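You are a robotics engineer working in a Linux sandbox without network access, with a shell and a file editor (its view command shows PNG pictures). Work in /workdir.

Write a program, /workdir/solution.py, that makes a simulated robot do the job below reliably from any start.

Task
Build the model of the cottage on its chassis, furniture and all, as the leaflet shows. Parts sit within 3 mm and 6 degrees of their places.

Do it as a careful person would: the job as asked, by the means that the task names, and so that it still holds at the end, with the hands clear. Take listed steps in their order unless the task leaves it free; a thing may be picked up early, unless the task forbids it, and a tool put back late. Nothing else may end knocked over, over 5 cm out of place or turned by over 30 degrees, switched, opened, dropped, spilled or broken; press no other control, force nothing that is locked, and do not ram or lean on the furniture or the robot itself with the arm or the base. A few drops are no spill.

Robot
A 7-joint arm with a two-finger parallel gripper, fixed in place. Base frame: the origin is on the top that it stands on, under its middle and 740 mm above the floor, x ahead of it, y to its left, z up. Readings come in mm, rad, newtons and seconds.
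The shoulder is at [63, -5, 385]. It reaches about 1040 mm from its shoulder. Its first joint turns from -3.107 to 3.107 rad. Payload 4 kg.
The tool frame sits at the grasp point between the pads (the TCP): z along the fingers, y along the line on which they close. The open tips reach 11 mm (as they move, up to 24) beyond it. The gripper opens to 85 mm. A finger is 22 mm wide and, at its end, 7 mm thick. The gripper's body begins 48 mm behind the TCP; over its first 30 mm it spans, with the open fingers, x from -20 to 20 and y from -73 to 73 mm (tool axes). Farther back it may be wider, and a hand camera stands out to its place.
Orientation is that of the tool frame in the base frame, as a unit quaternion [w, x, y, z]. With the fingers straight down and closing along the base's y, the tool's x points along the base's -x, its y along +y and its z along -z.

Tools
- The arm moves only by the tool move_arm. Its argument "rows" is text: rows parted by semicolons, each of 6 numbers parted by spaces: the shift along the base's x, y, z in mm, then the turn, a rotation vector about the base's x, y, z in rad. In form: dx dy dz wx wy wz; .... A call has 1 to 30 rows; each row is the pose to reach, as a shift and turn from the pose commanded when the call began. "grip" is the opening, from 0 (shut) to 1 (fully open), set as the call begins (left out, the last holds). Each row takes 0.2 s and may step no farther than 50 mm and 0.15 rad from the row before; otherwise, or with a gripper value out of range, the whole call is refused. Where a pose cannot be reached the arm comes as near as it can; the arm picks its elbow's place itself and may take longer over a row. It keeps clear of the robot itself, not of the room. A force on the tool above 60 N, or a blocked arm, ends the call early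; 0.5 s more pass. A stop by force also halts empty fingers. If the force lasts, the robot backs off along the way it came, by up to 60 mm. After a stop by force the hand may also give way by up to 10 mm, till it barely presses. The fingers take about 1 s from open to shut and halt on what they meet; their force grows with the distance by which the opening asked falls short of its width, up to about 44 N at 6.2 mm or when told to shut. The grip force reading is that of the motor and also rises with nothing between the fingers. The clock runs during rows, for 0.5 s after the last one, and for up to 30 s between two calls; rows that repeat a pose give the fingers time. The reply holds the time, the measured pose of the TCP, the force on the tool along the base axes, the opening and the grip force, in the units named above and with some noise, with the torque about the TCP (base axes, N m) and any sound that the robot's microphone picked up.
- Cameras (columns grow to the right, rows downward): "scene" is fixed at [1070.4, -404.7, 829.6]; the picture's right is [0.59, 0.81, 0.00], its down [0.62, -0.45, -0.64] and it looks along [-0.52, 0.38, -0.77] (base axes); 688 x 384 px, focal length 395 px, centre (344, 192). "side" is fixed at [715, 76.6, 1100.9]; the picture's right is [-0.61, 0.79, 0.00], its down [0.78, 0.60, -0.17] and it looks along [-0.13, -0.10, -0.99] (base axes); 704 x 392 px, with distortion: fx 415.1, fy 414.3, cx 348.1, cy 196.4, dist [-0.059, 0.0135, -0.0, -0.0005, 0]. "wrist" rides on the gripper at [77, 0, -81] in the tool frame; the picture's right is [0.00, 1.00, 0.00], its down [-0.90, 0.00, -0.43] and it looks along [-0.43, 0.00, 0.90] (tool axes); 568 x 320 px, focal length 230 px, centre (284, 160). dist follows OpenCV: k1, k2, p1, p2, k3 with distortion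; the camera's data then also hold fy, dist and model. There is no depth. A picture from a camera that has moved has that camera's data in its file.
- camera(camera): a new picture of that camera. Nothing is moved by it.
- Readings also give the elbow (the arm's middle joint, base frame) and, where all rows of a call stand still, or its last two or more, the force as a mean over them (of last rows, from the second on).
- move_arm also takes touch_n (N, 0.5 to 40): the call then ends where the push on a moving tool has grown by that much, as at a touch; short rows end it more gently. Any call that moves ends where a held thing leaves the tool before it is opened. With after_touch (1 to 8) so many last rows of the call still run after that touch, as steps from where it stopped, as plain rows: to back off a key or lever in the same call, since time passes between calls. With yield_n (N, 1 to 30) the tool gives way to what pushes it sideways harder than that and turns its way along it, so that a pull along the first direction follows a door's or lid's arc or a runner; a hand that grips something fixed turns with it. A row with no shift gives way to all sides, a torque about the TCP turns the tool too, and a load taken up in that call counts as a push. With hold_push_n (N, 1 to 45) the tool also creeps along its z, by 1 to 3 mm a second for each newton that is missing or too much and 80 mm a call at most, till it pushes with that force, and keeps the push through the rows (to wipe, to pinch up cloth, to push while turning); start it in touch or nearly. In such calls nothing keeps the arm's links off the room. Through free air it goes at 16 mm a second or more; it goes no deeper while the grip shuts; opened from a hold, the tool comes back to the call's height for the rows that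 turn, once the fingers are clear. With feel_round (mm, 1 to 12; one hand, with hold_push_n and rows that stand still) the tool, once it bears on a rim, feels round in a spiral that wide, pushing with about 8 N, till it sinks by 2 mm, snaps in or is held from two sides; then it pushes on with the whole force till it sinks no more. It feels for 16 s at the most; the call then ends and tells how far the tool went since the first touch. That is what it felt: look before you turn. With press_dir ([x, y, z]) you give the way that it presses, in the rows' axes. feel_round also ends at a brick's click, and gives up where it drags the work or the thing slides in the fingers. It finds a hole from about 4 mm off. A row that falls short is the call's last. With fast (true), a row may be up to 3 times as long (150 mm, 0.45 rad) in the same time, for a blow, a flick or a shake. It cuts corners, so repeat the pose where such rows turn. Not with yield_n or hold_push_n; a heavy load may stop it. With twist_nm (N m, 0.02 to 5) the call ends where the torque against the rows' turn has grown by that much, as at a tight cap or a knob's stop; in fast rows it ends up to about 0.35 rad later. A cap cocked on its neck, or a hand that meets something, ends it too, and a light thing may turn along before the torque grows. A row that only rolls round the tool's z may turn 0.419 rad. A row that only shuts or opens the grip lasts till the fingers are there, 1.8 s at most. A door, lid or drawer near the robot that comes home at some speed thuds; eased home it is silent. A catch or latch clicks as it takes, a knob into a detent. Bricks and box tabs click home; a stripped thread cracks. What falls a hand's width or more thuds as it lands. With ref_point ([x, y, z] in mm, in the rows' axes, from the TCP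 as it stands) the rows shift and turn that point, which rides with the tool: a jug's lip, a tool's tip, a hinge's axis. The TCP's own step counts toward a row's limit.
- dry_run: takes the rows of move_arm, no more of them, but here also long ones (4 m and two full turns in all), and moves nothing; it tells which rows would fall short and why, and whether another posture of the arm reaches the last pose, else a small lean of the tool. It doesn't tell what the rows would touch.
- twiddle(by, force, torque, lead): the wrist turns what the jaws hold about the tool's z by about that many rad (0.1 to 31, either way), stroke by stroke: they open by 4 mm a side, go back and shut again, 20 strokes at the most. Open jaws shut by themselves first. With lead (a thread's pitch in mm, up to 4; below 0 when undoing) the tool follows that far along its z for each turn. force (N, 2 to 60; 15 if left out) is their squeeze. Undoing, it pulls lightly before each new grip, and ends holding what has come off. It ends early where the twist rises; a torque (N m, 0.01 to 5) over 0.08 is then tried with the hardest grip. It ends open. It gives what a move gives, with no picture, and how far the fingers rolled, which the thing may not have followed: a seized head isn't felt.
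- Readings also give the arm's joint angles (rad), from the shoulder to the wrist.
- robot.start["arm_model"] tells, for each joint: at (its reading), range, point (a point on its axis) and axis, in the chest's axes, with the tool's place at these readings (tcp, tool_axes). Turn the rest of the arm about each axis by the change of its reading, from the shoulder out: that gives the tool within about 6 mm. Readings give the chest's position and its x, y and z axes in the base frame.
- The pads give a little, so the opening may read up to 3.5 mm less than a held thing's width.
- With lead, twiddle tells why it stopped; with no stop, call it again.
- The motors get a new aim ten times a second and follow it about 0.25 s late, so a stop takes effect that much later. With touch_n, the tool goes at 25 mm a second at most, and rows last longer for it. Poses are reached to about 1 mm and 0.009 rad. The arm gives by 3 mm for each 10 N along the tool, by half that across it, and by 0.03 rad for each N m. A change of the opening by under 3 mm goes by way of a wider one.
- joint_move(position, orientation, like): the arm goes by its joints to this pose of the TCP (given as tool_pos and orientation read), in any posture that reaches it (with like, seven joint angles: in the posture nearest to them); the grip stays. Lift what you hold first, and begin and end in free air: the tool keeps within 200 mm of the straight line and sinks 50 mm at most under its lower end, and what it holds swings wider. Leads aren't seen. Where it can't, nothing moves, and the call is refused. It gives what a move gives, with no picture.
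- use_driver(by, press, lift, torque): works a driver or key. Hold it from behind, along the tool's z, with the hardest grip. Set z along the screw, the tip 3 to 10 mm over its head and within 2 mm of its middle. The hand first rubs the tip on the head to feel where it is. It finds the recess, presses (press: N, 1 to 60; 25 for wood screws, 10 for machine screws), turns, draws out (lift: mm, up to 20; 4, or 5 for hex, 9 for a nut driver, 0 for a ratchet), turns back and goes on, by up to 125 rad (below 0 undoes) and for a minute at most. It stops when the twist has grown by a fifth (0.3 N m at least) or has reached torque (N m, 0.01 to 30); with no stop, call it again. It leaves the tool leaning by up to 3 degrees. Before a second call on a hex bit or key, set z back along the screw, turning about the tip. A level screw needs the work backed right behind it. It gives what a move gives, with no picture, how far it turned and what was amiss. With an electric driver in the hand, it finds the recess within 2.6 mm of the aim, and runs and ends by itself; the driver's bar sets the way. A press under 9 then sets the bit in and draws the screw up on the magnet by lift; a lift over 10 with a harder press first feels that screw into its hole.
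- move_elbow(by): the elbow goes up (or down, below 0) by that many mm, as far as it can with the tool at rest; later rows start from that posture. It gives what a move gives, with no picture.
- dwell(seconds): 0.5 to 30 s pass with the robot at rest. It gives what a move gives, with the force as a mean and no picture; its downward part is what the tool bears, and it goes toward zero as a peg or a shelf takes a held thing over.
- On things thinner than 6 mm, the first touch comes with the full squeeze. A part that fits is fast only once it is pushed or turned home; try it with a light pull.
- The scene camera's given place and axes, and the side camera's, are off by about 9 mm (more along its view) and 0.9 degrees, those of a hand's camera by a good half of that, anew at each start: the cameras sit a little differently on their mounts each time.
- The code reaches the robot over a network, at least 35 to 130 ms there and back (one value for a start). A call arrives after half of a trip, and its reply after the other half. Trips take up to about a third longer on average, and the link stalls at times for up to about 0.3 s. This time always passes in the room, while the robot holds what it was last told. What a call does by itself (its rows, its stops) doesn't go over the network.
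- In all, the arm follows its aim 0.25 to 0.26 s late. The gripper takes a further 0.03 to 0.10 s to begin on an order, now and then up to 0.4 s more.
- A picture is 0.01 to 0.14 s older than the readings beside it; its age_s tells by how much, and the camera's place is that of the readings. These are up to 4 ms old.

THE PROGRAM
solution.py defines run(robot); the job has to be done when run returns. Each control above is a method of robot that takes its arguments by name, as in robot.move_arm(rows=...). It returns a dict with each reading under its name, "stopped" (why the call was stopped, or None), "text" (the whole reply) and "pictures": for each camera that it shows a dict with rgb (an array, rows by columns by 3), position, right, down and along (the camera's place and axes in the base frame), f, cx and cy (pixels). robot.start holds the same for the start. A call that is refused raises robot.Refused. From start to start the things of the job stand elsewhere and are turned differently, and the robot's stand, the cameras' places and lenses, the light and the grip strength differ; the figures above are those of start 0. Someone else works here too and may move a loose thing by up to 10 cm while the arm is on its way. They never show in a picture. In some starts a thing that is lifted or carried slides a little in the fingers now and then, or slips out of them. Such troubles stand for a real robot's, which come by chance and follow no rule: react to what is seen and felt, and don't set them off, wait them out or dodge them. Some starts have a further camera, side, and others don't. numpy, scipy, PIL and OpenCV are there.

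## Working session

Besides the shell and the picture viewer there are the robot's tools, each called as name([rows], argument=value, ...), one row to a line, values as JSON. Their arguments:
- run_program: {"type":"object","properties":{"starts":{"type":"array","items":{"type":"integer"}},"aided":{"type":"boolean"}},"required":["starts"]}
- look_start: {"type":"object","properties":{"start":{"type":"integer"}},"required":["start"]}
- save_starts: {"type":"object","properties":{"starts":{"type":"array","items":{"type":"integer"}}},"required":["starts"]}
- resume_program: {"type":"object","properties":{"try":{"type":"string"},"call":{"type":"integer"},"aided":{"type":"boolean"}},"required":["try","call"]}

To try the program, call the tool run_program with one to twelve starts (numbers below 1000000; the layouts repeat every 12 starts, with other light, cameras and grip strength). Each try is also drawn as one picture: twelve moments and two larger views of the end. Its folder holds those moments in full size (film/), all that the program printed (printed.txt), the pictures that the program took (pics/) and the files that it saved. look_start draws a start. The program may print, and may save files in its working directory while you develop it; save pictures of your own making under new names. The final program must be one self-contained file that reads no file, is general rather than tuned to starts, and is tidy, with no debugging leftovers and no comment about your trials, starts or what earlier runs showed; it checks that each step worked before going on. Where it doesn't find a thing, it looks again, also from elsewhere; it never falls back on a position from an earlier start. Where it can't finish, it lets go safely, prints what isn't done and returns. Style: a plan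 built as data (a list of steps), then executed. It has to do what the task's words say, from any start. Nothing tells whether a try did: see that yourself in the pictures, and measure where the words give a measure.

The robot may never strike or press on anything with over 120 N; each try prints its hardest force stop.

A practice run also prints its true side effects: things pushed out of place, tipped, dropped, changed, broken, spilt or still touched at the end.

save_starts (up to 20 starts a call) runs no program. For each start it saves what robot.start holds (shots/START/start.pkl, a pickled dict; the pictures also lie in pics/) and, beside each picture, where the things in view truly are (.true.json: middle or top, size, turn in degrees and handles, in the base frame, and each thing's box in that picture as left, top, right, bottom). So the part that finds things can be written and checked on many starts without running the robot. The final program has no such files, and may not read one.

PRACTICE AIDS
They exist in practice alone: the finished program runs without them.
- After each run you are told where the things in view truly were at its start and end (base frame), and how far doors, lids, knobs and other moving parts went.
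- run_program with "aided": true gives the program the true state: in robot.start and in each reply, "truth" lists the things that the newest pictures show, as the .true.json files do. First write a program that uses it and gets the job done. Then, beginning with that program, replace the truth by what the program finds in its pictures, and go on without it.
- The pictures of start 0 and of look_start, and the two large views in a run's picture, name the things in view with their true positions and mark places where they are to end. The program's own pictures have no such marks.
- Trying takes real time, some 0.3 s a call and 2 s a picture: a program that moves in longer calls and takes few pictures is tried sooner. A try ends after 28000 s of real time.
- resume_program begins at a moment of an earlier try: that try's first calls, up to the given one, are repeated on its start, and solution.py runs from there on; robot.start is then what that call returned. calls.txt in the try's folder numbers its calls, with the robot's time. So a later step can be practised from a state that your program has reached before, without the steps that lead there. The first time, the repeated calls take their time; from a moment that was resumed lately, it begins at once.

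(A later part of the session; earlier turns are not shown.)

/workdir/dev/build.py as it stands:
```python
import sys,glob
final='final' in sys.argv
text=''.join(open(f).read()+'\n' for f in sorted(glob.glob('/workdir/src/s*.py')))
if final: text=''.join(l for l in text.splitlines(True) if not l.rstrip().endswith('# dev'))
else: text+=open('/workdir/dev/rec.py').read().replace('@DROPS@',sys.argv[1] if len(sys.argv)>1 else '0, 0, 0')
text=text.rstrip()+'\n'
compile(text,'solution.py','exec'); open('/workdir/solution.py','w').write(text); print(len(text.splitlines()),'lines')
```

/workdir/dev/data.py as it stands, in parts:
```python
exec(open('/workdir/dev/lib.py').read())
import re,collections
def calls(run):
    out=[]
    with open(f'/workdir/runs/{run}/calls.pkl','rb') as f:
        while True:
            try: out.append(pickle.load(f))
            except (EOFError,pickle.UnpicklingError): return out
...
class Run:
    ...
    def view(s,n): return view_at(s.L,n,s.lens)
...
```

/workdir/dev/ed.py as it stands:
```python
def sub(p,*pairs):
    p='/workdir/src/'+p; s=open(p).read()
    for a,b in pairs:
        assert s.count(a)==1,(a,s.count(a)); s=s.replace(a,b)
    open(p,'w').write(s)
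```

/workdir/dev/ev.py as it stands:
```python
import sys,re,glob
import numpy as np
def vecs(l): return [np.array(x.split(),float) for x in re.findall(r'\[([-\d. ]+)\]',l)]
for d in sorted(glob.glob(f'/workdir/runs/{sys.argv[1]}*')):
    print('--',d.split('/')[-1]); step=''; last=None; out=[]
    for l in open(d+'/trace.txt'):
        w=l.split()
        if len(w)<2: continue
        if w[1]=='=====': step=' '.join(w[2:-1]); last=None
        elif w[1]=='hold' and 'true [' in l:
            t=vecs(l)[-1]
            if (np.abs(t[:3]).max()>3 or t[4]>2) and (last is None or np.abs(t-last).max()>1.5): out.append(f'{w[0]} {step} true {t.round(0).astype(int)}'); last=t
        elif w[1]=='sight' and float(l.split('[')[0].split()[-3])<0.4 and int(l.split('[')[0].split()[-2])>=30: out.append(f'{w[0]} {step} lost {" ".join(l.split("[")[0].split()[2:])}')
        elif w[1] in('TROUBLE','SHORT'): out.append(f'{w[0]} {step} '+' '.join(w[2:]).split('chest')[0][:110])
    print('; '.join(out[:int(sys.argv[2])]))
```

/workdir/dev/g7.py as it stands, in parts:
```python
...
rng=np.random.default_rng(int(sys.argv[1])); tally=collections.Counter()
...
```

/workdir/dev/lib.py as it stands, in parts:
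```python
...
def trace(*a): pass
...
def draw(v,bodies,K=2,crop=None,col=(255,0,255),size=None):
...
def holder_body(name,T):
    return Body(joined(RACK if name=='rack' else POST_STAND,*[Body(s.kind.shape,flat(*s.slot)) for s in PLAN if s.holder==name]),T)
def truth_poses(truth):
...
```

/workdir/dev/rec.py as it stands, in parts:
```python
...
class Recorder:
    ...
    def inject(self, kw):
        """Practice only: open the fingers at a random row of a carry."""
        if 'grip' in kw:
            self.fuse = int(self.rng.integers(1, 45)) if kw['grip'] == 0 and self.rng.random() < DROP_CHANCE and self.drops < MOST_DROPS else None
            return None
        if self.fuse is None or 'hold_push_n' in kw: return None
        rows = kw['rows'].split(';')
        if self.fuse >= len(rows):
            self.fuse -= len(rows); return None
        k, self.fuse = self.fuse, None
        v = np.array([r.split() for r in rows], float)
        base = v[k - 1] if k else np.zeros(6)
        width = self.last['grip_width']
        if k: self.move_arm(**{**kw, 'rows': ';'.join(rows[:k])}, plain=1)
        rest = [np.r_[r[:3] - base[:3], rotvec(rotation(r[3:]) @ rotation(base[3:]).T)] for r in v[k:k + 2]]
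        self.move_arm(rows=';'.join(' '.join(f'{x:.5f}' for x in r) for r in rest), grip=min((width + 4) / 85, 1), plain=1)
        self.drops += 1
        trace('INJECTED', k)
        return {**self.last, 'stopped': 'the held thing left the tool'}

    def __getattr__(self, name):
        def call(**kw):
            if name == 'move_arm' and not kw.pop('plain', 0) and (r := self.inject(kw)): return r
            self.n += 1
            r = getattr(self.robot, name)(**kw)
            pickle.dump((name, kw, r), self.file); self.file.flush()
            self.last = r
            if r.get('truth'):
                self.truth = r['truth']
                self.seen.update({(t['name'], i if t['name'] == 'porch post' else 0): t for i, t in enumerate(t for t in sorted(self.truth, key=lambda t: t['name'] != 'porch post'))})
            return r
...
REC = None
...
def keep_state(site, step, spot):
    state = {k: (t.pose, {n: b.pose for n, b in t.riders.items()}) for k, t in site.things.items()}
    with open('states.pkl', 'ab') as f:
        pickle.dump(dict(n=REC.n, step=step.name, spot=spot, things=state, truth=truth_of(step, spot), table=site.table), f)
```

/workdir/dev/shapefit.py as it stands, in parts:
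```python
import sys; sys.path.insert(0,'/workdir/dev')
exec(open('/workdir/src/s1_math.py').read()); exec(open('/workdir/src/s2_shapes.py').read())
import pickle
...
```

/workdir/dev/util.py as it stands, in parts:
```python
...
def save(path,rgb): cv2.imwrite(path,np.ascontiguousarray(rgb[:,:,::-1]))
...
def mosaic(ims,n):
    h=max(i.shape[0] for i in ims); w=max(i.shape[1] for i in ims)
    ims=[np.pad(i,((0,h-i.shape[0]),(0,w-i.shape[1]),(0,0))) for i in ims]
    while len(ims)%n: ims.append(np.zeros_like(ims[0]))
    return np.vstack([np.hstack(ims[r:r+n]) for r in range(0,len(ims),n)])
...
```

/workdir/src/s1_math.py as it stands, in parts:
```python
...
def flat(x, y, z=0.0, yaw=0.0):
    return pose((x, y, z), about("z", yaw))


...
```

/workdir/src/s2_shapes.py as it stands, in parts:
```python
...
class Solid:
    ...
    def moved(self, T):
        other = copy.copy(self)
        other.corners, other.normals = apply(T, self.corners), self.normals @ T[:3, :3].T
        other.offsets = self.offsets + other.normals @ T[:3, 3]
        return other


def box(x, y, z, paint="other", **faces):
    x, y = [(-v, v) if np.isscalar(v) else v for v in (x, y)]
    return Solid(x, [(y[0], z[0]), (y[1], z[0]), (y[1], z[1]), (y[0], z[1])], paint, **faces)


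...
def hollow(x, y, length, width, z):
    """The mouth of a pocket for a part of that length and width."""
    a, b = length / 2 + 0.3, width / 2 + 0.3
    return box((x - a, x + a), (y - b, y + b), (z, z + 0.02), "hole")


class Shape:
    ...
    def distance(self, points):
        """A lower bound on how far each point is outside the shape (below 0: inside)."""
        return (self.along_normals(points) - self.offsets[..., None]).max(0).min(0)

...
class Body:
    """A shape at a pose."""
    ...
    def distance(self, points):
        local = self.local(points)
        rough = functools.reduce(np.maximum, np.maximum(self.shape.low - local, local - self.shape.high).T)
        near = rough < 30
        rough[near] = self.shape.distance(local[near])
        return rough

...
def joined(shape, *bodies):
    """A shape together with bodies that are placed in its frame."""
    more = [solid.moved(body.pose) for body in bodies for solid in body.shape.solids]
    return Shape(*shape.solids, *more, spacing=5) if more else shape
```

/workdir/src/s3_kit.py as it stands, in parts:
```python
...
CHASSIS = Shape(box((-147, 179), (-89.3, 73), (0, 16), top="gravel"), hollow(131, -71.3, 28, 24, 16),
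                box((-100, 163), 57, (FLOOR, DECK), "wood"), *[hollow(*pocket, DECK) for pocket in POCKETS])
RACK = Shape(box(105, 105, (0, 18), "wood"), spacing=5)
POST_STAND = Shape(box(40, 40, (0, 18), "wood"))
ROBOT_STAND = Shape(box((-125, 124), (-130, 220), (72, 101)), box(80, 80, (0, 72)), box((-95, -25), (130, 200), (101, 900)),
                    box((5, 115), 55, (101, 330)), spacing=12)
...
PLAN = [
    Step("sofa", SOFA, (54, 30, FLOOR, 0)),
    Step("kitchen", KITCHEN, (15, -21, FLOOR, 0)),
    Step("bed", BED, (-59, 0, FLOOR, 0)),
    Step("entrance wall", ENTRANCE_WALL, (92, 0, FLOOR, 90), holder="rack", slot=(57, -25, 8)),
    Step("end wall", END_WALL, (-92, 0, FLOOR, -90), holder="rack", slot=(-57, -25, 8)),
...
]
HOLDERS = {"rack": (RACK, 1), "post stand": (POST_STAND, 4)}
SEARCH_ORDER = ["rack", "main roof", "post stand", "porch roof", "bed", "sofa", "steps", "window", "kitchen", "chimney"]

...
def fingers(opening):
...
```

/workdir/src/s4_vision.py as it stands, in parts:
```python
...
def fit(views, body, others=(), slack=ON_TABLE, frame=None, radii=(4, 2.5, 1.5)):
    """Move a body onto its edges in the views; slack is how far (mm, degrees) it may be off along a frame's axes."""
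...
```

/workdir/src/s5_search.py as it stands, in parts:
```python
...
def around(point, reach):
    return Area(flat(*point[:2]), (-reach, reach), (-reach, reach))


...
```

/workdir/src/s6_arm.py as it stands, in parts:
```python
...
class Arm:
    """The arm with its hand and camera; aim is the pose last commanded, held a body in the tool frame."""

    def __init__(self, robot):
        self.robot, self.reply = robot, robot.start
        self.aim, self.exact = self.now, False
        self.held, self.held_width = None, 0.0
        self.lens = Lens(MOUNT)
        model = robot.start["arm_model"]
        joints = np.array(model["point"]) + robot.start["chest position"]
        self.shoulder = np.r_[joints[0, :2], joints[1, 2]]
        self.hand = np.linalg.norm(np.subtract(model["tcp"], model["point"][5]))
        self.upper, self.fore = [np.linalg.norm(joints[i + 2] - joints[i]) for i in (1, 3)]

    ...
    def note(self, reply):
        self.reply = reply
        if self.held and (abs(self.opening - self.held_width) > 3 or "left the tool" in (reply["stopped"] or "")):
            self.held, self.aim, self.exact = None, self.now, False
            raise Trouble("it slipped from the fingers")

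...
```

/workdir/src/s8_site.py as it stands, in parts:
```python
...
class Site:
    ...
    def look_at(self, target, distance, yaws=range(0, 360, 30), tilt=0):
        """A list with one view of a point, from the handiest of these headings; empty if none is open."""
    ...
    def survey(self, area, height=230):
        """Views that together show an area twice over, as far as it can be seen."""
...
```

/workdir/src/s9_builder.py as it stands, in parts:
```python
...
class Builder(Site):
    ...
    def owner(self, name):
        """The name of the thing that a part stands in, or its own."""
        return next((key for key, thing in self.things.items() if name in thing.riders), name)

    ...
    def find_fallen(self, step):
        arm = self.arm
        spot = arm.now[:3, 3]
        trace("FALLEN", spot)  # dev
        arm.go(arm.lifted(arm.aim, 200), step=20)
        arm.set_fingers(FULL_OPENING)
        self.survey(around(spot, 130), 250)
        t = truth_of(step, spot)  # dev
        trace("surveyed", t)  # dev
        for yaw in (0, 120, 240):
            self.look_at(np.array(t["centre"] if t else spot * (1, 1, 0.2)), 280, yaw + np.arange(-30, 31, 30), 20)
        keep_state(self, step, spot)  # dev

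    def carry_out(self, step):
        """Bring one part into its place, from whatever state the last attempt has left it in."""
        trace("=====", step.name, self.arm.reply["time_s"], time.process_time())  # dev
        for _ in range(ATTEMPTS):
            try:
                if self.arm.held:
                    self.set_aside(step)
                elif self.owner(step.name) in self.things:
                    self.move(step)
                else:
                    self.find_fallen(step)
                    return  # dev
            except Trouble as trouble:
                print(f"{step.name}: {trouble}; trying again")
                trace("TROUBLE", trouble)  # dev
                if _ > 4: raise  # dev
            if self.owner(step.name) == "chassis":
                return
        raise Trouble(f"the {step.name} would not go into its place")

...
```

View /tmp/a.png

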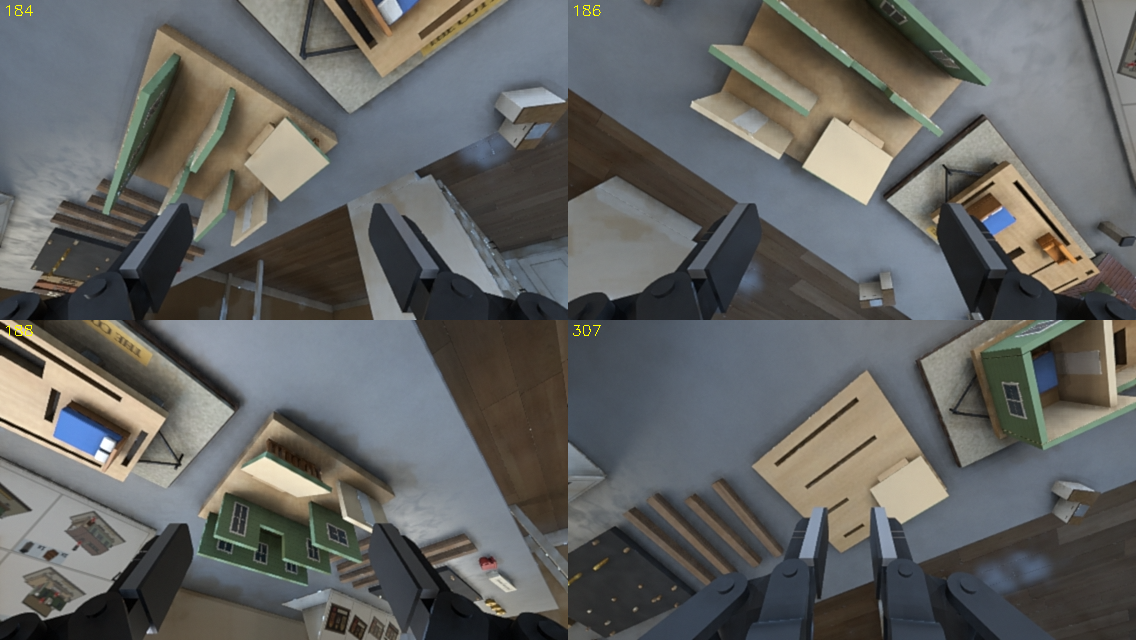

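```bash
cd /workdir; python dev/ev.py 014 12 | cut -c1-700; for r in runs/01[3-6]*; do grep -H "left the tool" $r/calls.txt | cut -c1-200 | head -3; done; head -5 runs/016_start144/calls.txt
```

```text
-- 014_start132
#278 notched wall true [ 1  1 -4 -1  1]; #294 long wall true [-1  0  4  0  2]; #528 steps lost chassis 0.35 262 -0.11; #528 steps the chassis is not where it was
-- 014_start133
#129 sofa lost chassis 0.06 522 0.09; #482 main roof there is no way to take hold of it ; #482 main roof there is no way to take hold of it ; #482 main roof there is no way to take hold of it ; #482 main roof there is no way to take hold of it ; #482 main roof there is no way to take hold of it 
-- 014_start134
#113 bed true [0 0 4 0 0]; #116 bed true [ 1  0 -2  0  4]; #321 post 3 stopped in row 6: the held thing left the tool; the commanded pose is now the measured one; #322 post 3 it left the fingers stopped in row 6: the held thing left the tool; the commanded pose is now the measured one; #353 window lost window 0.20 80 -0.26; #462 main roof lost chassis 0.30 31 0.10; #462 main roof the chassis is not where it was; #468 main roof true [-1  0  4  0  4]; #481 main roof lost chassis 0.37 31 0.10; #481 main roof the chassis is not where it was; #482 main roof it does not go into its place ; #522 chimney lost chassis 0.21 873 -0.33
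-- 014_start135
#79 sofa it left the fingers; #79 sofa it left the fingers ; #211 notched wall true [-1  0  5  0  6]; #214 notched wall true [-1  0  4  0  3]; #234 long wall true [0 0 4 0 0]; #236 long wall it met something on the way down; #240 long wall true [0 0 7 0 1]; #242 long wall it met something on the way down; #248 long wall it met something on the way down; #249 long wall it does not go into its place ; #266 railing true [0 0 4 0 0]; #342 post 3 true [ 3  0 -2  0  1]
-- 014_start136
#433 porch roof there is no way to take hold of it ; #433 porch roof there is no way to take hold of it ; #433 porch roof there is no way to take hold of it ; #433 porch roof there is no way to take hold of it ; #433 porch roof there is no way to take hold of it ; #433 main roof there is no way to take hold of it ; #433 main roof there is no way to take hold of it 
-- 014_start137
#107 sofa the fingers did not close on it ; #161 kitchen true [0 0 0 0 4]; #314 long wall true [ 3  0 -3  0  3]; #323 long wall true [ 2  0 -5  2  4]; #516 main roof lost chassis 0.30 436 -0.18; #601 main roof the chassis is nowhere to be seen; #604 main roof lost chassis 0.32 438 -0.16; #689 main roof the chassis is nowhere to be seen; #692 main roof lost chassis 0.33 446 -0.17; #777 main roof the chassis is nowhere to be seen; #778 main roof it does not go into its place ; #798 steps lost chassis 0.28 259 -0.18
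-- 014_start138

-- 014_start139
#121 bed lost bed 0.03 114 -0.38; #259 notched wall true [ 2  0 -4  0  4]; #441 window true [ 1  0 -9  2 13]; #508 steps lost chassis 0.37 267 -0.28; #508 steps the chassis is not where it was; #514 steps lost chassis 0.37 261 -0.27; #514 steps the chassis is not where it was; #520 steps lost chassis 0.36 264 -0.28; #520 steps the chassis is not where it was; #521 steps it does not go into its place 
-- 014_start140

-- 014_start141

-- 014_start142
#130 bed the fingers did not close on it ; #133 bed lost bed 0.01 109 -0.32; #237 partition true [-1  0  4  0  1]; #270 partition it does not go into its place ; #321 notched wall it does not go into its place ; #343 long wall lost chassis 0.36 437 -0.12; #343 long wall the chassis is not where it was; #349 long wall lost chassis 0.38 423 -0.08; #349 long wall the chassis is not where it was; #355 long wall lost chassis 0.39 395 -0.04; #355 long wall the chassis is not where it was; #356 long wall it does not go into its place 
-- 014_start143
#147 kitchen true [-4  0  0  0  1]; #209 end wall stopped in row 7: the held thing left the tool; the commanded pose is now the measured one; #209 end wall the arm was held up on its way; #209 end wall the arm was held up on its way stopped in row 7: the held thing left the tool; the commanded pose is now the m; #245 notched wall the fingers did not close on it ; #252 notched wall the fingers did not close on it ; #424 window the fingers did not close on it ; #467 window it does not go into its place 
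1 1.0 s move_arm
2 1.1 s camera
3 10.3 s move_arm
4 11.2 s joint_move
5 11.3 s cameragrep: runs/014_start136/calls.txt: No such file or directory
```

```bash
cd /workdir; cat > /tmp/t.py <<'E'
exec(open('/workdir/dev/data.py').read())
for d in sorted(glob.glob('runs/01[3-6]*')):
    run=d.split('/')[1]
    try: L=calls(run)
    except Exception as e: continue
    held=None
    for n,(k,kw,r) in enumerate(L):
        if kw.get('grip')==0 and r['grip_width']>3: held=(n,r['time_s'],np.array(r['tool_pos']),r['grip_width'])
        if 'left the tool' in (r.get('stopped') or ''):
            print(run,n,'since',held[0],round(r['time_s']-held[1],1),held[2],np.array(r['tool_pos']),held[3],r['stopped'], len(kw.get('rows','').split(';')), r['text'].split('\n')[-1][:60])
E
python /tmp/t.py
```

```text
014_start134 321 since 318 3.6 [311.3 185.1  90.7] [311.  184.4 153.6] 9.8 stopped in row 6: the held thing left the tool; the commanded pose is now the measured one 6 stopped in row 6: the held thing left the tool; the commande
014_start142 609 since 524 250.5 [488.4  53.8  28.9] [ 319.6 -351.6  281.8] 54.6 stopped in row 17: the held thing left the tool; the commanded pose is now the measured one 18 stopped in row 17: the held thing left the tool; the command
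014_start142 626 since 621 6.3 [229.6  -6.4  51.7] [250.2 -22.9 400.3] 43.6 stopped in row 11: the held thing left the tool; the commanded pose is now the measured one 27 stopped in row 11: the held thing left the tool; the command
014_start143 209 since 204 5.7 [ 355.  -703.3   88. ] [ 343.8 -624.6  201.4] 6.1 stopped in row 7: the held thing left the tool; the commanded pose is now the measured one 16 stopped in row 7: the held thing left the tool; the commande
016_start144 159 since 158 2.5 [ 668.2 -260.5   86.4] [ 667.5 -262.4  145.5] 6.2 stopped in row 7: the held thing left the tool; the commanded pose is now the measured one 7 stopped in row 7: the held thing left the tool; the commande
```

```bash
cd /workdir; cat > /tmp/e.py <<'E'
exec(open('/workdir/dev/ed.py').read())
sub('s3_kit.py',
('''RACK = Shape(box(105, 105, (0, 18), "wood"), spacing=5)
POST_STAND = Shape(box(40, 40, (0, 18), "wood"))
''',''),
('''HOLDERS = {"rack": (RACK, 1), "post stand": (POST_STAND, 4)}
''','''

def holder(name, half):
    """A wooden block with a slot for the foot of each part that waits in it."""
    feet = [(step.slot[:2], np.ptp(step.kind.shape.solids[0].corners, axis=0)[:2]) for step in PLAN if step.holder == name]
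    return Shape(box(half, half, (0, 18), "wood"), *[hollow(*at, *size, 18) for at, size in feet], spacing=5)


HOLDERS = {"rack": (holder("rack", 105), 1), "post stand": (holder("post stand", 40), 4)}
'''))
sub('s9_builder.py',
('''        self.survey(around(spot, 130), 250)
''','''        for yaw in range(0, 360, 60):
            self.look_at(spot * (1, 1, 0) + (0, 0, 30), 290, yaw + np.arange(-20, 21, 20), 10)
'''),
('''        for yaw in (0, 120, 240):
            self.look_at(np.array(t["centre"] if t else spot * (1, 1, 0.2)), 280, yaw + np.arange(-30, 31, 30), 20)
''','''        for yaw in (30, 150, 270):
            self.look_at(np.array(t["centre"] if t else spot * (1, 1, 0.2)), 170 + step.kind.shape.radius, yaw + np.arange(-30, 31, 30), 20)
'''),
('if _ > 4: raise  # dev','if _ > 1 and not self.arm.held and self.owner(step.name) in self.things: return  # dev'))
s=open('/workdir/dev/rec.py').read()
s=s.replace("            self.last = r\n","            if 'grip_width' in r: self.last = r\n").replace("self.rng.integers(1, 45)","self.rng.integers(4, 30)")
s=s.replace("pickle.dump(dict(n=REC.n,","pickle.dump(dict(n=REC.n, lost=site.arm.lost,")
open('/workdir/dev/rec.py','w').write(s)
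sub('s6_arm.py',
('''        self.held, self.held_width = None, 0.0
''','''        self.held, self.held_width, self.lost = None, 0.0, None
'''),
('''            self.held, self.aim, self.exact = None, self.now, False
''','''            self.held, self.lost, self.aim, self.exact = None, self.now @ self.held.pose, self.now, False
'''),
('''    """The arm with its hand and camera; aim is the pose last commanded, held a body in the tool frame."""
''','''    """The arm with its hand and camera; aim is the pose last commanded, held a body in the tool frame, and lost the
    pose at which a part last left the fingers."""
'''))
s=open('/workdir/dev/lib.py').read()
s=s.replace("RACK if name=='rack' else POST_STAND","HOLDERS[name][0]")
open('/workdir/dev/lib.py','w').write(s)
E
python /tmp/e.py; grep -n "RACK\|POST_STAND" src/*.py dev/sc.py dev/d3.py dev/g5.py dev/g7.py; cat dev/d3.py; cat dev/sc.py; python -c "
import cv2; print(cv2.__version__); print(cv2.createLineSegmentDetector())"
```

```text
exec(open('/workdir/dev/sc.py').read())
SYM={'rack':1,'post stand':4,'porch roof':2,'chimney':4}
runs=sorted(SC)[int(sys.argv[1])::int(sys.argv[2])]; names=sys.argv[3:] or SEARCH_ORDER
for run in runs:
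    s=SC[run]; V=sviews(run,s['survey']); P=s['poses']; out=[]
    known=[Body(ROBOT_STAND,np.eye(4)),Body(CHASSIS,P['chassis']),Body(LEAFLET,P['leaflet'])]; bench=Area(P['chassis'],(-600,640),(-340,220)); t=time.time()
    for name in SEARCH_ORDER:
        if name in names:
            F=search(V,SHAPES[name],bench,known,SYM.get(name,1)); ok=[max(gap(nearest_twin(f.pose,SYM.get(name,1),P[name]),P[name]))<4 for f in F]
            g=next((f for f,o in zip(F,ok) if o),None); b=next((f for f,o in zip(F,ok) if not o),None)
            out.append(f'{name[:6]} '+(f'{g.paints*100:.0f}+{g.edges*100:.0f}' if g else 'NONE')+'/'+(f'{b.paints*100:.0f}+{b.edges*100:.0f}' if b else '-')+('!' if F and not ok[0] else ''))
        known.append(Body(SHAPES[name],P[name]))
    print(run[-3:],' '.join(out),round(time.time()-t),flush=True)
exec(open('/workdir/dev/data.py').read())
SC=pickle.load(open('/workdir/dev/scenes.pkl','rb'))
def sviews(run,ns):
    s=SC[run]; lens=Lens(s['lens'][0]); lens.cast=s['lens'][1]
    return [wview(s['pics'][n][0],lens,*s['pics'][n][1:]) for n in ns]
def early(run): return [n for n in SC[run]['pics'] if n<=SC[run]['n0']]
def scene(run,*without): return [Body(ROBOT_STAND,np.eye(4))]+[Body(SHAPES[k],T) for k,T in SC[run]['poses'].items() if k not in without]
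4.12.0
< cv2.LineSegmentDetector 0x7f27ae858c10>
```

```bash
cd /workdir; (python dev/d3.py 0 2 rack "post stand" & python dev/d3.py 1 2 rack "post stand"; wait); cat > /tmp/t.py <<'E'
exec(open('/workdir/dev/data.py').read())
R=Run('016_start144'); T=flat(699.5,-314.5,0,143.77)
b=Body(HOLDERS['rack'][0],T)
ims=[draw(R.view(n),[b],2,crop=b,size=560) for n in (303,307)]
save('/tmp/a.png',mosaic(ims,2))
print(fit([R.view(n) for n in (303,307)],b))
E
python /tmp/t.py
```

```text
121 rack 30+73/-2+42 post s 27+81/-1+28 8
132 rack 33+65/-5+39 post s 36+80/20+38 8
134 rack 32+67/-4+43 post s 26+81/-18+24 6
133 rack 25+66/-7+37 post s 25+84/-2+33 7
136 rack 22+49/-16+31 post s 42+78/-6+20 7
135 rack 26+72/-3+44 post s 30+79/-3+24 7
138 rack 31+73/-13+42 post s 35+86/-17+28 6
137 rack NONE/6+32! post s 42+73/-1+16 6
140 rack 38+74/4+49 post s 29+87/14+22 6
139 rack 29+74/-2+44 post s 36+88/22+42 6
142 rack 34+67/2+49 post s 35+78/-7+27 6
141 rack 29+67/-0+39 post s 38+72/14+30 6
143 rack 36+82/-4+54 post s 29+81/-14+31 6
Fit(pose=array([[  -0.81,   -0.59,    0.  ,  699.62],
       [   0.59,   -0.81,    0.  , -314.19],
       [   0.  ,    0.  ,    1.  ,    0.  ],
       [   0.  ,    0.  ,    0.  ,    1.  ]]), share=np.float64(0.772649355259631), count=994)
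```

View /tmp/a.png

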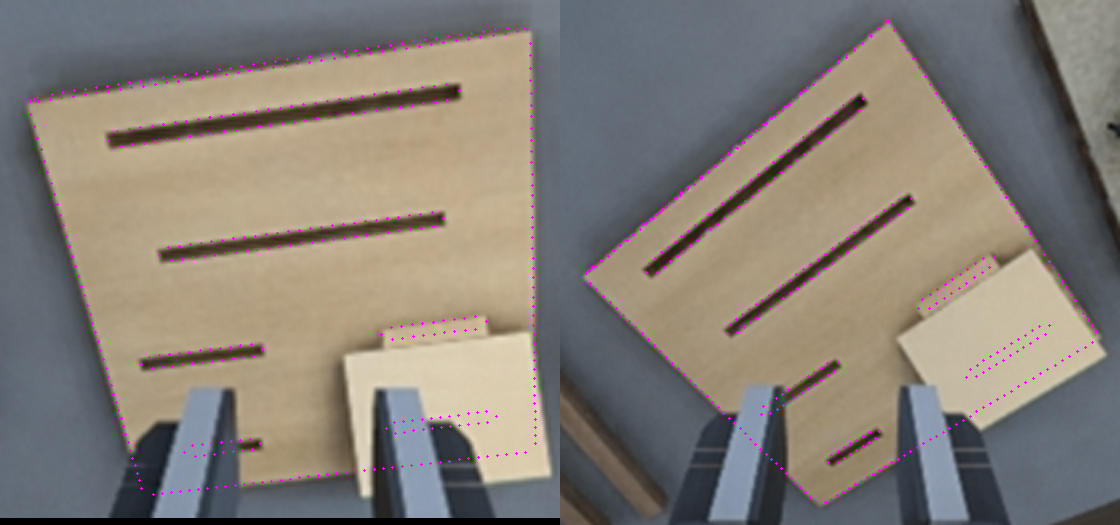

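```bash
cd /workdir; cat > /tmp/e.py <<'E'
exec(open('/workdir/dev/ed.py').read())
sub('s2_shapes.py',
('''    """A shape together with bodies that are placed in its frame."""
    more = [solid.moved(body.pose) for body in bodies for solid in body.shape.solids]
    return Shape(*shape.solids, *more, spacing=5) if more else shape
''','''    """A shape together with bodies that are placed in its frame, less the hollows that they fill."""
    kept = [solid for solid in shape.solids
            if "hole" not in solid.paints or all(body.distance(solid.corners).max() > 1 for body in bodies)]
    more = [solid.moved(body.pose) for body in bodies for solid in body.shape.solids]
    return Shape(*kept, *more, spacing=5) if more else shape
'''))
E
python /tmp/e.py; (python dev/d3.py 0 2 rack "post stand" & python dev/d3.py 1 2 rack "post stand"; wait); cat > /tmp/t.py <<'E'
exec(open('/workdir/dev/data.py').read())
B=[Body(s.kind.shape,flat(*s.place)) for s in PLAN]
for n in range(1,19): print(PLAN[n-1].name,sum('hole' in s.paints for s in joined(CHASSIS,*B[:n]).solids),end='; ')
E
python /tmp/t.py; python dev/build.py "0.5,8,0"
```

```text
121 rack 38+75/6+41 post s 54+80/2+29 8
132 rack 43+69/2+37 post s 60+79/9+25 9
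133 rack 36+71/2+37 post s 57+83/5+29 7
134 rack 44+70/3+41 post s 58+80/31+43 7
135 rack 37+75/8+43 post s 54+79/-1+26 8
136 rack 33+57/-3+33 post s 60+78/8+21 8
137 rack 34+61/-1+28 post s 66+73/25+23 8
138 rack 41+75/-7+37 post s 60+85/17+45 8
139 rack 39+76/5+42 post s 54+88/36+44 8
140 rack 48+75/10+45 post s 52+86/22+45 8
141 rack 40+70/7+38 post s 64+72/31+33 8
142 rack 45+81/8+46 post s 59+79/30+40 8
143 rack 42+82/13+52 post s 51+84/5+24 8
sofa 14; kitchen 12; bed 11; entrance wall 10; end wall 9; partition 8; notched wall 7; long wall 6; railing 5; post 1 4; post 2 3; post 3 2; post 4 1; window 1; porch roof 1; main roof 2; steps 1; chimney 1; 1792 lines
```

run_program(starts=[150,151,152,153,154,155], aided=true)

```text
start 150: the program ran to its end; ended at 912 s after 486 calls; force stops 0; side effects: mc flue on the floor; picture: runs/017_start150/film.png
truly, at the start (base frame, mm): model chassis middle [467.0, -92.0, 23.0], turned 146.0 degrees; long wall middle [593.0, -420.0, 48.0], turned 132.0 degrees; notched wall middle [634.0, -383.0, 48.0], turned 132.0 degrees; end wall middle [713.0, -389.0, 48.0], turned 132.0 degrees; entrance wall middle [637.0, -304.0, 48.0], turned 132.0 degrees; partition wall middle [754.0, -353.0, 44.0], turned 132.0 degrees; porch railing middle [678.0, -267.0, 28.0], turned 132.0 degrees; outset window middle [637.0, -4.0, 19.0], turned -25.0 degrees; model bed middle [444.0, 198.0, 18.0], turned -121.0 degrees; model kitchen middle [717.0, -100.0, 18.0], turned 73.0 degrees; model sofa middle [592.0, 56.0, 17.0], turned -94.0 degrees; porch post middle [378.0, 165.0, 47.0], turned 146.0 degrees; porch post middle [354.0, 128.0, 47.0], turned 146.0 degrees; porch post middle [342.0, 189.0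, 47.0], turned 146.0 degrees; porch post middle [317.0, 153.0, 47.0], turned 146.0 degrees; main roof middle [218.0, 91.0, 27.0], turned 139.0 degrees
truly, at the end (base frame, mm): model chassis middle [467.0, -92.0, 23.0], turned 146.0 degrees; long wall middle [448.0, -147.0, 75.0], turned -34.0 degrees; notched wall middle [641.0, -342.0, 22.0], turned 155.0 degrees; end wall middle [552.0, -159.0, 75.0], turned 56.0 degrees; entrance wall middle [641.0, -268.0, 40.0], turned 132.0 degrees; partition wall middle [498.0, -122.0, 71.0], turned -124.0 degrees; porch railing middle [679.0, -267.0, 28.0], turned 132.0 degrees; outset window middle [452.0, 77.0, 12.0], turned 21.0 degrees; model bed middle [524.0, -141.0, 54.0], turned 146.0 degrees; model kitchen middle [473.0, -81.0, 54.0], turned 146.0 degrees; model sofa middle [414.0, -102.0, 53.0], turned 146.0 degrees; porch post middle [323.0, -61.0, 75.0], turned 146.0 degrees; porch post middle [372.0, 17.0, 75.0], turned 146.0 degrees; porch post middle [369.0, -48.0, 51.0], turned -49.0 degrees; porch post middle [409.0, -4.0, 75.0], turned 146.0 degrees; main roof middle [482.0, -66.0, 114.0], turned 147.0 degrees
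entrance wall: it slipped from the fingers; trying again
notched wall: it slipped from the fingers; trying again
railing: the fingers did not close on it; trying again
railing: the fingers did not close on it; trying again
railing: the fingers did not close on it; trying again
post 3: it slipped from the fingers; trying again
window: it slipped from the fingers; trying again
main roof: it slipped from the fingers; trying again
steps: it slipped from the fingers; trying again
chimney: it slipped from the fingers; trying again

start 151: the program ran to its end; ended at 88 s after 38 calls; force stops 0; side effects: none; picture: runs/017_start151/film.png
truly, at the start (base frame, mm): model chassis middle [237.0, -388.0, 23.0], turned 97.0 degrees; long wall middle [190.0, -726.0, 48.0], turned 102.0 degrees; notched wall middle [244.0, -714.0, 48.0], turned 102.0 degrees; end wall middle [310.0, -758.0, 48.0], turned 102.0 degrees; entrance wall middle [285.0, -647.0, 48.0], turned 102.0 degrees; partition wall middle [363.0, -746.0, 44.0], turned 102.0 degrees; porch railing middle [339.0, -635.0, 28.0], turned 102.0 degrees; outset window middle [484.0, -201.0, 19.0], turned 102.0 degrees; model bed middle [461.0, -484.0, 18.0], turned -90.0 degrees; model kitchen middle [409.0, -408.0, 18.0], turned 64.0 degrees; model sofa middle [410.0, -261.0, 17.0], turned -101.0 degrees; porch post middle [360.0, -176.0, 47.0], turned 83.0 degrees; porch post middle [316.0, -170.0, 47.0], turned 83.0 degrees; porch post middle [365.0, -132.0, 47.0], turned 83.0 degrees; porch post middle [322.0, -126.0, 47.0], turned 83.0 degrees; main roof middle [202.0, -35.0, 27.0], turned 86.0 degrees
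truly, at the end (base frame, mm): model chassis middle [237.0, -388.0, 23.0], turned 97.0 degrees; long wall middle [190.0, -726.0, 48.0], turned 102.0 degrees; notched wall middle [244.0, -714.0, 48.0], turned 102.0 degrees; end wall middle [310.0, -758.0, 48.0], turned 102.0 degrees; entrance wall middle [285.0, -647.0, 48.0], turned 102.0 degrees; partition wall middle [363.0, -746.0, 44.0], turned 102.0 degrees; porch railing middle [339.0, -635.0, 28.0], turned 102.0 degrees; outset window middle [484.0, -201.0, 19.0], turned 102.0 degrees; model bed middle [461.0, -484.0, 18.0], turned -90.0 degrees; model kitchen middle [409.0, -408.0, 18.0], turned 64.0 degrees; model sofa middle [410.0, -261.0, 17.0], turned -101.0 degrees; porch post middle [360.0, -176.0, 47.0], turned 83.0 degrees; porch post middle [316.0, -170.0, 47.0], turned 83.0 degrees; porch post middle [365.0, -132.0, 47.0], turned 83.0 degrees; porch post middle [322.0, -126.0, 47.0], turned 83.0 degrees; main roof middle [202.0, -35.0, 27.0], turned 86.0 degrees
Stopped: the arm was held up on its way. Not in place: sofa, kitchen, bed, entrance wall, end wall, partition, notched wall, long wall, railing, post 1, post 2, post 3, post 4, window, porch roof, main roof, steps, chimney.

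start 152: the program ran to its end; ended at 84 s after 38 calls; force stops 0; side effects: none; picture: runs/017_start152/film.png
truly, at the start (base frame, mm): model chassis middle [235.0, -392.0, 23.0], turned 89.0 degrees; long wall middle [157.0, -715.0, 48.0], turned 80.0 degrees; notched wall middle [211.0, -725.0, 48.0], turned 80.0 degrees; end wall middle [256.0, -790.0, 48.0], turned 80.0 degrees; entrance wall middle [275.0, -678.0, 48.0], turned 80.0 degrees; partition wall middle [310.0, -799.0, 44.0], turned 80.0 degrees; porch railing middle [329.0, -687.0, 28.0], turned 80.0 degrees; outset window middle [390.0, -286.0, 19.0], turned -47.0 degrees; model bed middle [434.0, -454.0, 18.0], turned 124.0 degrees; model kitchen middle [388.0, -545.0, 18.0], turned -168.0 degrees; model sofa middle [303.0, -190.0, 17.0], turned 5.0 degrees; porch post middle [418.0, -166.0, 47.0], turned 91.0 degrees; porch post middle [374.0, -167.0, 47.0], turned 91.0 degrees; porch post middle [417.0, -122.0, 47.0], turned 91.0 degrees; porch post middle [373.0, -123.0, 47.0], turned 91.0 degrees; main roof middle [227.0, -57.0, 27.0], turned 96.0 degrees
truly, at the end (base frame, mm): model chassis middle [235.0, -392.0, 23.0], turned 89.0 degrees; long wall middle [157.0, -715.0, 48.0], turned 80.0 degrees; notched wall middle [211.0, -725.0, 48.0], turned 80.0 degrees; end wall middle [256.0, -790.0, 48.0], turned 80.0 degrees; entrance wall middle [275.0, -678.0, 48.0], turned 80.0 degrees; partition wall middle [310.0, -799.0, 44.0], turned 80.0 degrees; porch railing middle [329.0, -687.0, 28.0], turned 80.0 degrees; outset window middle [390.0, -286.0, 19.0], turned -47.0 degrees; model bed middle [434.0, -454.0, 18.0], turned 124.0 degrees; model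 kitchen middle [388.0, -545.0, 18.0], turned -168.0 degrees; model sofa middle [303.0, -190.0, 17.0], turned 5.0 degrees; porch post middle [418.0, -166.0, 47.0], turned 91.0 degrees; porch post middle [374.0, -167.0, 47.0], turned 91.0 degrees; porch post middle [417.0, -122.0, 47.0], turned 91.0 degrees; porch post middle [373.0, -123.0, 47.0], turned 91.0 degrees; main roof middle [227.0, -57.0, 27.0], turned 96.0 degrees
Stopped: the arm was held up on its way. Not in place: sofa, kitchen, bed, entrance wall, end wall, partition, notched wall, long wall, railing, post 1, post 2, post 3, post 4, window, porch roof, main roof, steps, chimney.

start 153: the program ran to its end; ended at 867 s after 479 calls; force stops 0; side effects: none; picture: runs/017_start153/film.png
truly, at the start (base frame, mm): model chassis middle [218.0, -367.0, 23.0], turned 93.0 degrees; long wall middle [170.0, -713.0, 48.0], turned 100.0 degrees; notched wall middle [224.0, -703.0, 48.0], turned 100.0 degrees; end wall middle [288.0, -750.0, 48.0], turned 100.0 degrees; entrance wall middle [269.0, -638.0, 48.0], turned 100.0 degrees; partition wall middle [343.0, -741.0, 44.0], turned 100.0 degrees; porch railing middle [323.0, -628.0, 28.0], turned 100.0 degrees; outset window middle [367.0, -368.0, 19.0], turned -71.0 degrees; model bed middle [362.0, -445.0, 18.0], turned -174.0 degrees; model kitchen middle [437.0, -706.0, 18.0], turned -1.0 degrees; model sofa middle [438.0, -410.0, 17.0], turned -31.0 degrees; porch post middle [404.0, -189.0, 47.0], turned 108.0 degrees; porch post middle [362.0, -203.0, 47.0], turned 108.0 degrees; porch post middle [391.0, -147.0, 47.0], turned 108.0 degrees; porch post middle [349.0, -161.0, 47.0], turned 108.0 degrees; main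 roof middle [202.0, -34.0, 27.0], turned 81.0 degrees
truly, at the end (base frame, mm): model chassis middle [218.0, -367.0, 23.0], turned 93.0 degrees; long wall middle [163.0, -384.0, 75.0], turned -87.0 degrees; notched wall middle [258.0, -380.0, 75.0], turned 93.0 degrees; end wall middle [255.0, -578.0, 17.0], turned 11.0 degrees; entrance wall middle [206.0, -290.0, 75.0], turned -177.0 degrees; partition wall middle [212.0, -406.0, 71.0], turned -177.0 degrees; porch railing middle [203.0, -230.0, 55.0], turned -177.0 degrees; outset window middle [368.0, -358.0, 19.0], turned -59.0 degrees; model bed middle [213.0, -441.0, 54.0], turned 94.0 degrees; model kitchen middle [230.0, -365.0, 54.0], turned 92.0 degrees; model sofa middle [178.0, -330.0, 53.0], turned 93.0 degrees; porch post middle [331.0, -250.0, 5.0], turned 57.0 degrees; porch post middle [251.0, -270.0, 75.0], turned 93.0 degrees; porch post middle [156.0, -233.0, 75.0], turned 93.0 degrees; porch post middle [159.0, -275.0, 75.0], turned 3.0 degrees; main roof middle [308.0, -25.0, 27.0], turned 32.0 degrees
end wall: it slipped from the fingers; trying again
post 2: it slipped from the fingers; trying again
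window: it slipped from the fingers; trying again
main roof: it slipped from the fingers; trying again
chimney: it slipped from the fingers; trying again

start 154: the program ran to its end; ended at 101 s after 40 calls; force stops 0; side effects: none; picture: runs/017_start154/film.png
truly, at the start (base frame, mm): model chassis middle [267.0, -321.0, 23.0], turned 87.0 degrees; long wall middle [219.0, -637.0, 48.0], turned 86.0 degrees; notched wall middle [274.0, -641.0, 48.0], turned 86.0 degrees; end wall middle [324.0, -703.0, 48.0], turned 86.0 degrees; entrance wall middle [333.0, -589.0, 48.0], turned 86.0 degrees; partition wall middle [379.0, -707.0, 44.0], turned 86.0 degrees; porch railing middle [388.0, -593.0, 28.0], turned 86.0 degrees; outset window middle [430.0, -483.0, 19.0], turned 180.0 degrees; model bed middle [482.0, -735.0, 18.0], turned -169.0 degrees; model kitchen middle [486.0, -176.0, 18.0], turned -172.0 degrees; model sofa middle [518.0, -311.0, 17.0], turned -73.0 degrees; porch post middle [474.0, -98.0, 47.0], turned 84.0 degrees; porch post middle [431.0, -93.0, 47.0], turned 84.0 degrees; porch post middle [479.0, -54.0, 47.0], turned 84.0 degrees; porch post middle [436.0, -49.0, 47.0], turned 84.0 degrees; main roof middle [227.0, -1.0, 27.0], turned 118.0 degrees
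truly, at the end (base frame, mm): model chassis middle [267.0, -321.0, 23.0], turned 87.0 degrees; long wall middle [219.0, -637.0, 48.0], turned 86.0 degrees; notched wall middle [274.0, -641.0, 48.0], turned 86.0 degrees; end wall middle [324.0, -703.0, 48.0], turned 86.0 degrees; entrance wall middle [333.0, -589.0, 48.0], turned 86.0 degrees; partition wall middle [379.0, -707.0, 44.0], turned 86.0 degrees; porch railing middle [388.0, -593.0, 28.0], turned 86.0 degrees; outset window middle [430.0, -483.0, 19.0], turned 180.0 degrees; model bed middle [482.0, -735.0, 18.0], turned -169.0 degrees; model kitchen middle [486.0, -176.0, 18.0], turned -172.0 degrees; model sofa middle [518.0, -311.0, 17.0], turned -73.0 degrees; porch post middle [474.0, -98.0, 47.0], turned 84.0 degrees; porch post middle [431.0, -93.0, 47.0], turned 84.0 degrees; porch post middle [479.0, -54.0, 47.0], turned 84.0 degrees; porch post middle [436.0, -49.0, 47.0], turned 84.0 degrees; main roof middle [227.0, -1.0, 27.0], turned 118.0 degrees
Stopped: the arm was held up on its way. Not in place: sofa, kitchen, bed, entrance wall, end wall, partition, notched wall, long wall, railing, post 1, post 2, post 3, post 4, window, porch roof, main roof, steps, chimney.

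start 155: the program ran to its end; ended at 1155 s after 635 calls; force stops 0; side effects: none; picture: runs/017_start155/film.png
truly, at the start (base frame, mm): model chassis middle [312.0, -345.0, 23.0], turned 90.0 degrees; long wall middle [252.0, -636.0, 48.0], turned 83.0 degrees; notched wall middle [307.0, -643.0, 48.0], turned 83.0 degrees; end wall middle [354.0, -706.0, 48.0], turned 83.0 degrees; entrance wall middle [369.0, -593.0, 48.0], turned 83.0 degrees; partition wall middle [409.0, -713.0, 44.0], turned 83.0 degrees; porch railing middle [423.0, -600.0, 28.0], turned 83.0 degrees; outset window middle [183.0, -217.0, 19.0], turned -152.0 degrees; model bed middle [456.0, -464.0, 18.0], turned 112.0 degrees; model kitchen middle [474.0, -315.0, 18.0], turned 38.0 degrees; model sofa middle [471.0, -202.0, 17.0], turned 41.0 degrees; porch post middle [418.0, -71.0, 47.0], turned 73.0 degrees; porch post middle [376.0, -58.0, 47.0], turned 73.0 degrees; porch post middle [431.0, -29.0, 47.0], turned 73.0 degrees; porch post middle [389.0, -16.0, 47.0], turned 73.0 degrees; main roof middle [238.0, -51.0, 27.0], turned 80.0 degrees
truly, at the end (base frame, mm): model chassis middle [312.0, -345.0, 23.0], turned 90.0 degrees; long wall middle [256.0, -360.0, 75.0], turned -90.0 degrees; notched wall middle [353.0, -347.0, 85.0], turned 91.0 degrees; end wall middle [355.0, -706.0, 48.0], turned 82.0 degrees; entrance wall middle [355.0, -503.0, 26.0], turned 82.0 degrees; partition wall middle [304.0, -386.0, 71.0], turned 180.0 degrees; porch railing middle [322.0, -233.0, 65.0], turned 173.0 degrees; outset window middle [283.0, -362.0, 72.0], turned -179.0 degrees; model bed middle [304.0, -419.0, 54.0], turned 90.0 degrees; model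 kitchen middle [324.0, -344.0, 54.0], turned 90.0 degrees; model sofa middle [274.0, -305.0, 57.0], turned 90.0 degrees; porch post middle [348.0, -208.0, 75.0], turned 90.0 degrees; porch post middle [310.0, -245.0, 51.0], turned 30.0 degrees; porch post middle [256.0, -207.0, 75.0], turned 0.0 degrees; porch post middle [256.0, -250.0, 75.0], turned 0.0 degrees; main roof middle [440.0, -365.0, 31.0], turned 90.0 degrees
sofa: it slipped from the fingers; trying again
bed: it slipped from the fingers; trying again
entrance wall: it slipped from the fingers; trying again
end wall: it slipped from the fingers; trying again
notched wall: it slipped from the fingers; trying again
railing: it slipped from the fingers; trying again
post 4: it slipped from the fingers; trying again
window: it does not go into its place; trying again
window: it does not go into its place; trying again
window: it does not go into its place; trying again
window: it slipped from the fingers; trying again
main roof: it slipped from the fingers; trying again
steps: the chassis is nowhere to be seen; trying again
steps: something is in the way on the table; trying again
steps: the steps is nowhere to be seen; trying again
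chimney: it slipped from the fingers; trying again
```

```bash
cd /workdir; cat > /tmp/t.py <<'E'
exec(open('/workdir/dev/data.py').read())
for s in (151,152,154):
    L=calls(f'017_start{s}')
    print(open(f'runs/017_start{s}/trace.txt').read()[-500:])
    ms=[n for n,(k,kw,r) in enumerate(L) if k=='move_arm']
    for n in ms[-3:-1]:
        k,kw,r=L[n]; print(n,k,len(kw['rows'].split(';')),kw['rows'][-120:]); print('   ',r['text'].replace('\n',' | '))
E
python /tmp/t.py
```

```text
 confirm [0.88 0.34 0.39]
#14 cal [0.88 0.96 0.94 0.95 0.97]
#14 calibrated 0.94 [230.53 -403.75 0.00] 96.58 [-0.30 -5.45 3.72 -0.04 -0.37 0.06]
#16 leaflet 0.86 [63.04 142.06 0.00] -2.00
#36 locate rack 0.42 0.70 0.38 [272.70 -707.86 0.00] 102.49 10
#36 locate main roof 0.09 0.78 0.86 [40.25 -477.98 0.00] -85.12 10
#36 locate main roof 0.08 0.77 0.85 [40.28 -477.98 0.00] 94.90 10
#37 SHORT stopped in row 16: the arm was blocked; the commanded pose is now the measured one
#38 END 18 88.10 25.95

35 move_arm 21 -2.33964;-77.93957 -109.66049 0.00000 -0.29136 -0.16206 -2.33964;-77.93957 -109.66049 0.00000 -0.29136 -0.16206 -2.33964
    time_s: 74.5 | tool_pos: [159.1, -311.5, 229.3] | orientation: [0.0, -0.436, 0.9, 0.001] | ft_force: [0.5, -0.4, -0.3] | mean force: [-0.23, -0.08, -0.15] | moment: [0.02, 0.0, 0.0] | grip_width: 85.1 | grip_force: 0.0 | joint angles: [-1.129, 0.316, 0.171, 2.155, -0.082, 0.677, -0.885] | elbow: [114.0, -122.9, 785.7] | joints allow a turn about the tool's z of: [3.491, -5.411] | chest position: [0.1, 0.0, 384.9] | chest axes: [[1.0, 0.0, 0.0], [0.0, 1.0, 0.0], [0.0, 0.0, 1.0]]
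37 move_arm 21 1103;-285.49101 -142.46714 -69.01951 0.23567 -0.59374 -1.01103;-285.49101 -142.46714 -69.01951 0.23567 -0.59374 -1.01103
    time_s: 87.0 | tool_pos: [-86.8, -454.9, 323.2] | orientation: [0.287, 0.038, 0.957, -0.014] | ft_force: [0.3, -0.9, -0.1] | moment: [-0.01, 0.02, -0.02] | grip_width: 85.1 | grip_force: 0.1 | joint angles: [-1.969, 0.679, 0.407, 1.367, -0.691, 1.574, -0.724] | elbow: [-49.2, -243.0, 710.9] | joints allow a turn about the tool's z of: [2.618, -5.236] | the forearm leant on something, up to 22 N | chest position: [0.1, 0.0, 384.9] | chest axes: [[1.0, 0.0, 0.0], [0.0, 1.0, 0.0], [0.0, 0.0, 1.0]] | stops so far: 1 | stopped in row 16: the arm was blocked; the commanded pose is now the measured one
cal [0.86 0.95 0.95 0.94 0.95]
#14 calibrated 0.93 [227.29 -406.97 0.00] 89.51 [-0.25 -0.03 -1.43 0.30 -0.17 -0.65]
#16 leaflet 0.88 [45.72 165.39 0.00] 4.00
#36 locate rack 0.45 0.62 0.42 [241.24 -729.48 0.00] 80.52 10
#36 locate main roof 0.03 0.84 0.81 [15.06 -479.00 0.00] 92.93 10
#36 locate main roof 0.03 0.84 0.87 [15.06 -479.01 0.00] -87.07 10
#37 SHORT stopped in row 16: the arm was blocked (forearm on something outside); the commanded pose is now the measured one
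#38 END 18 83.80 27.25

35 move_arm 10 0 0.00000 -0.78540;2.56404 299.98904 0.00000 0.00000 0.00000 -0.78540;2.56404 299.98904 0.00000 0.00000 0.00000 -0.78540
    time_s: 70.8 | tool_pos: [168.6, -308.8, 229.5] | orientation: [0.119, 0.382, 0.915, -0.051] | ft_force: [0.1, 0.1, -0.5] | mean force: [-0.26, 0.43, 0.22] | moment: [0.02, 0.0, 0.03] | grip_width: 85.0 | grip_force: 0.0 | joint angles: [-1.133, 0.216, 0.276, 2.374, -0.552, 0.393, -2.044] | elbow: [94.0, -85.0, 793.8] | joints allow a turn about the tool's z of: [1.745, -6.283] | chest position: [0.1, -0.0, 384.8] | chest axes: [[1.0, 0.0, 0.0], [0.0, 1.0, 0.0], [0.0, 0.0, 1.0]]
37 move_arm 21 2142;-315.19151 -128.18044 -69.01951 -0.17867 -0.30456 0.52142;-315.19151 -128.18044 -69.01951 -0.17867 -0.30456 0.52142
    time_s: 82.9 | tool_pos: [-108.2, -438.4, 321.5] | orientation: [0.277, 0.138, 0.951, -0.021] | ft_force: [-0.3, 0.5, -0.1] | moment: [0.01, 0.02, 0.02] | grip_width: 85.0 | grip_force: 0.1 | joint angles: [-2.005, 0.634, 0.429, 1.454, -0.702, 1.506, -0.833] | elbow: [-50.9, -222.5, 721.4] | joints allow a turn about the tool's z of: [2.443, -5.411] | the forearm leant on something, up to 87 N | chest position: [0.2, -0.0, 384.8] | chest axes: [[1.0, 0.0, -0.0002], [0.0, 1.0, -0.0001], [0.0002, 0.0001, 1.0]] | stops so far: 1 | stopped in row 16: the arm was blocked (forearm on something outside); the commanded pose is now the measured one
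l [0.97 0.97 0.20 0.53 0.97]
#14 calibrated 0.97 [258.05 -336.13 0.00] 86.96 [-3.50 -5.60 8.28 0.64 -0.07 0.66]
#16 leaflet 0.85 [-74.58 145.89 0.00] -2.00
#37 locate rack 0.45 0.79 0.51 [303.90 -644.08 0.00] 85.63 10
#37 locate main roof 0.16 0.78 0.94 [67.26 -287.63 0.00] -95.54 10
#37 locate main roof 0.16 0.78 0.94 [67.27 -287.59 0.00] -95.54 10
#39 SHORT stopped in row 16: the arm was blocked (forearm on something outside); the commanded pose is now the measured one
#40 END 18 100.50 26.36

38 move_arm 28 2.92949;-250.14813 -195.62223 90.00000 0.49299 0.02913 -3.05718;-263.36846 -198.54976 90.00000 -0.47958 -0.04290 3.02021
    time_s: 95.7 | tool_pos: [125.4, -340.8, 319.6] | orientation: [-0.135, 0.894, -0.427, 0.02] | ft_force: [0.0, -0.2, 0.4] | moment: [0.0, -0.05, 0.04] | grip_width: 85.1 | grip_force: 0.1 | joint angles: [-1.243, 0.351, 0.382, 1.784, -0.281, 1.281, 0.843] | elbow: [101.4, -142.5, 782.1] | joints allow a turn about the tool's z of: [4.712, -2.443] | chest position: [-0.0, -0.1, 384.8] | chest axes: [[1.0, 0.0, 0.0], [0.0, 1.0, 0.0], [0.0, 0.0, 1.0]]
39 move_arm 22 -1.89681;-222.22785 18.66994 -159.01951 0.68523 0.07007 -1.89681;-222.22785 18.66994 -159.01951 0.68523 0.07007 -1.89681
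    time_s: 99.5 | tool_pos: [-60.0, -335.4, 322.8] | orientation: [0.281, -0.224, 0.933, 0.021] | ft_force: [-0.4, -0.2, -0.2] | moment: [0.0, 0.02, 0.01] | grip_width: 85.1 | grip_force: 0.0 | joint angles: [-1.695, 0.616, 0.806, 1.627, -0.593, 1.672, -0.019] | elbow: [21.4, -241.2, 727.2] | joints allow a turn about the tool's z of: [3.316, -4.887] | the forearm leant on something, up to 55 N | chest position: [-0.0, -0.1, 384.8] | chest axes: [[1.0, -0.0001, -0.0001], [0.0001, 1.0, 0.0], [0.0001, 0.0, 1.0]] | hardest press of base, trunk or arm so far: 54 N | stops so far: 1 | stopped in row 16: the arm was blocked (forearm on something outside); the commanded pose is now the measured one
```

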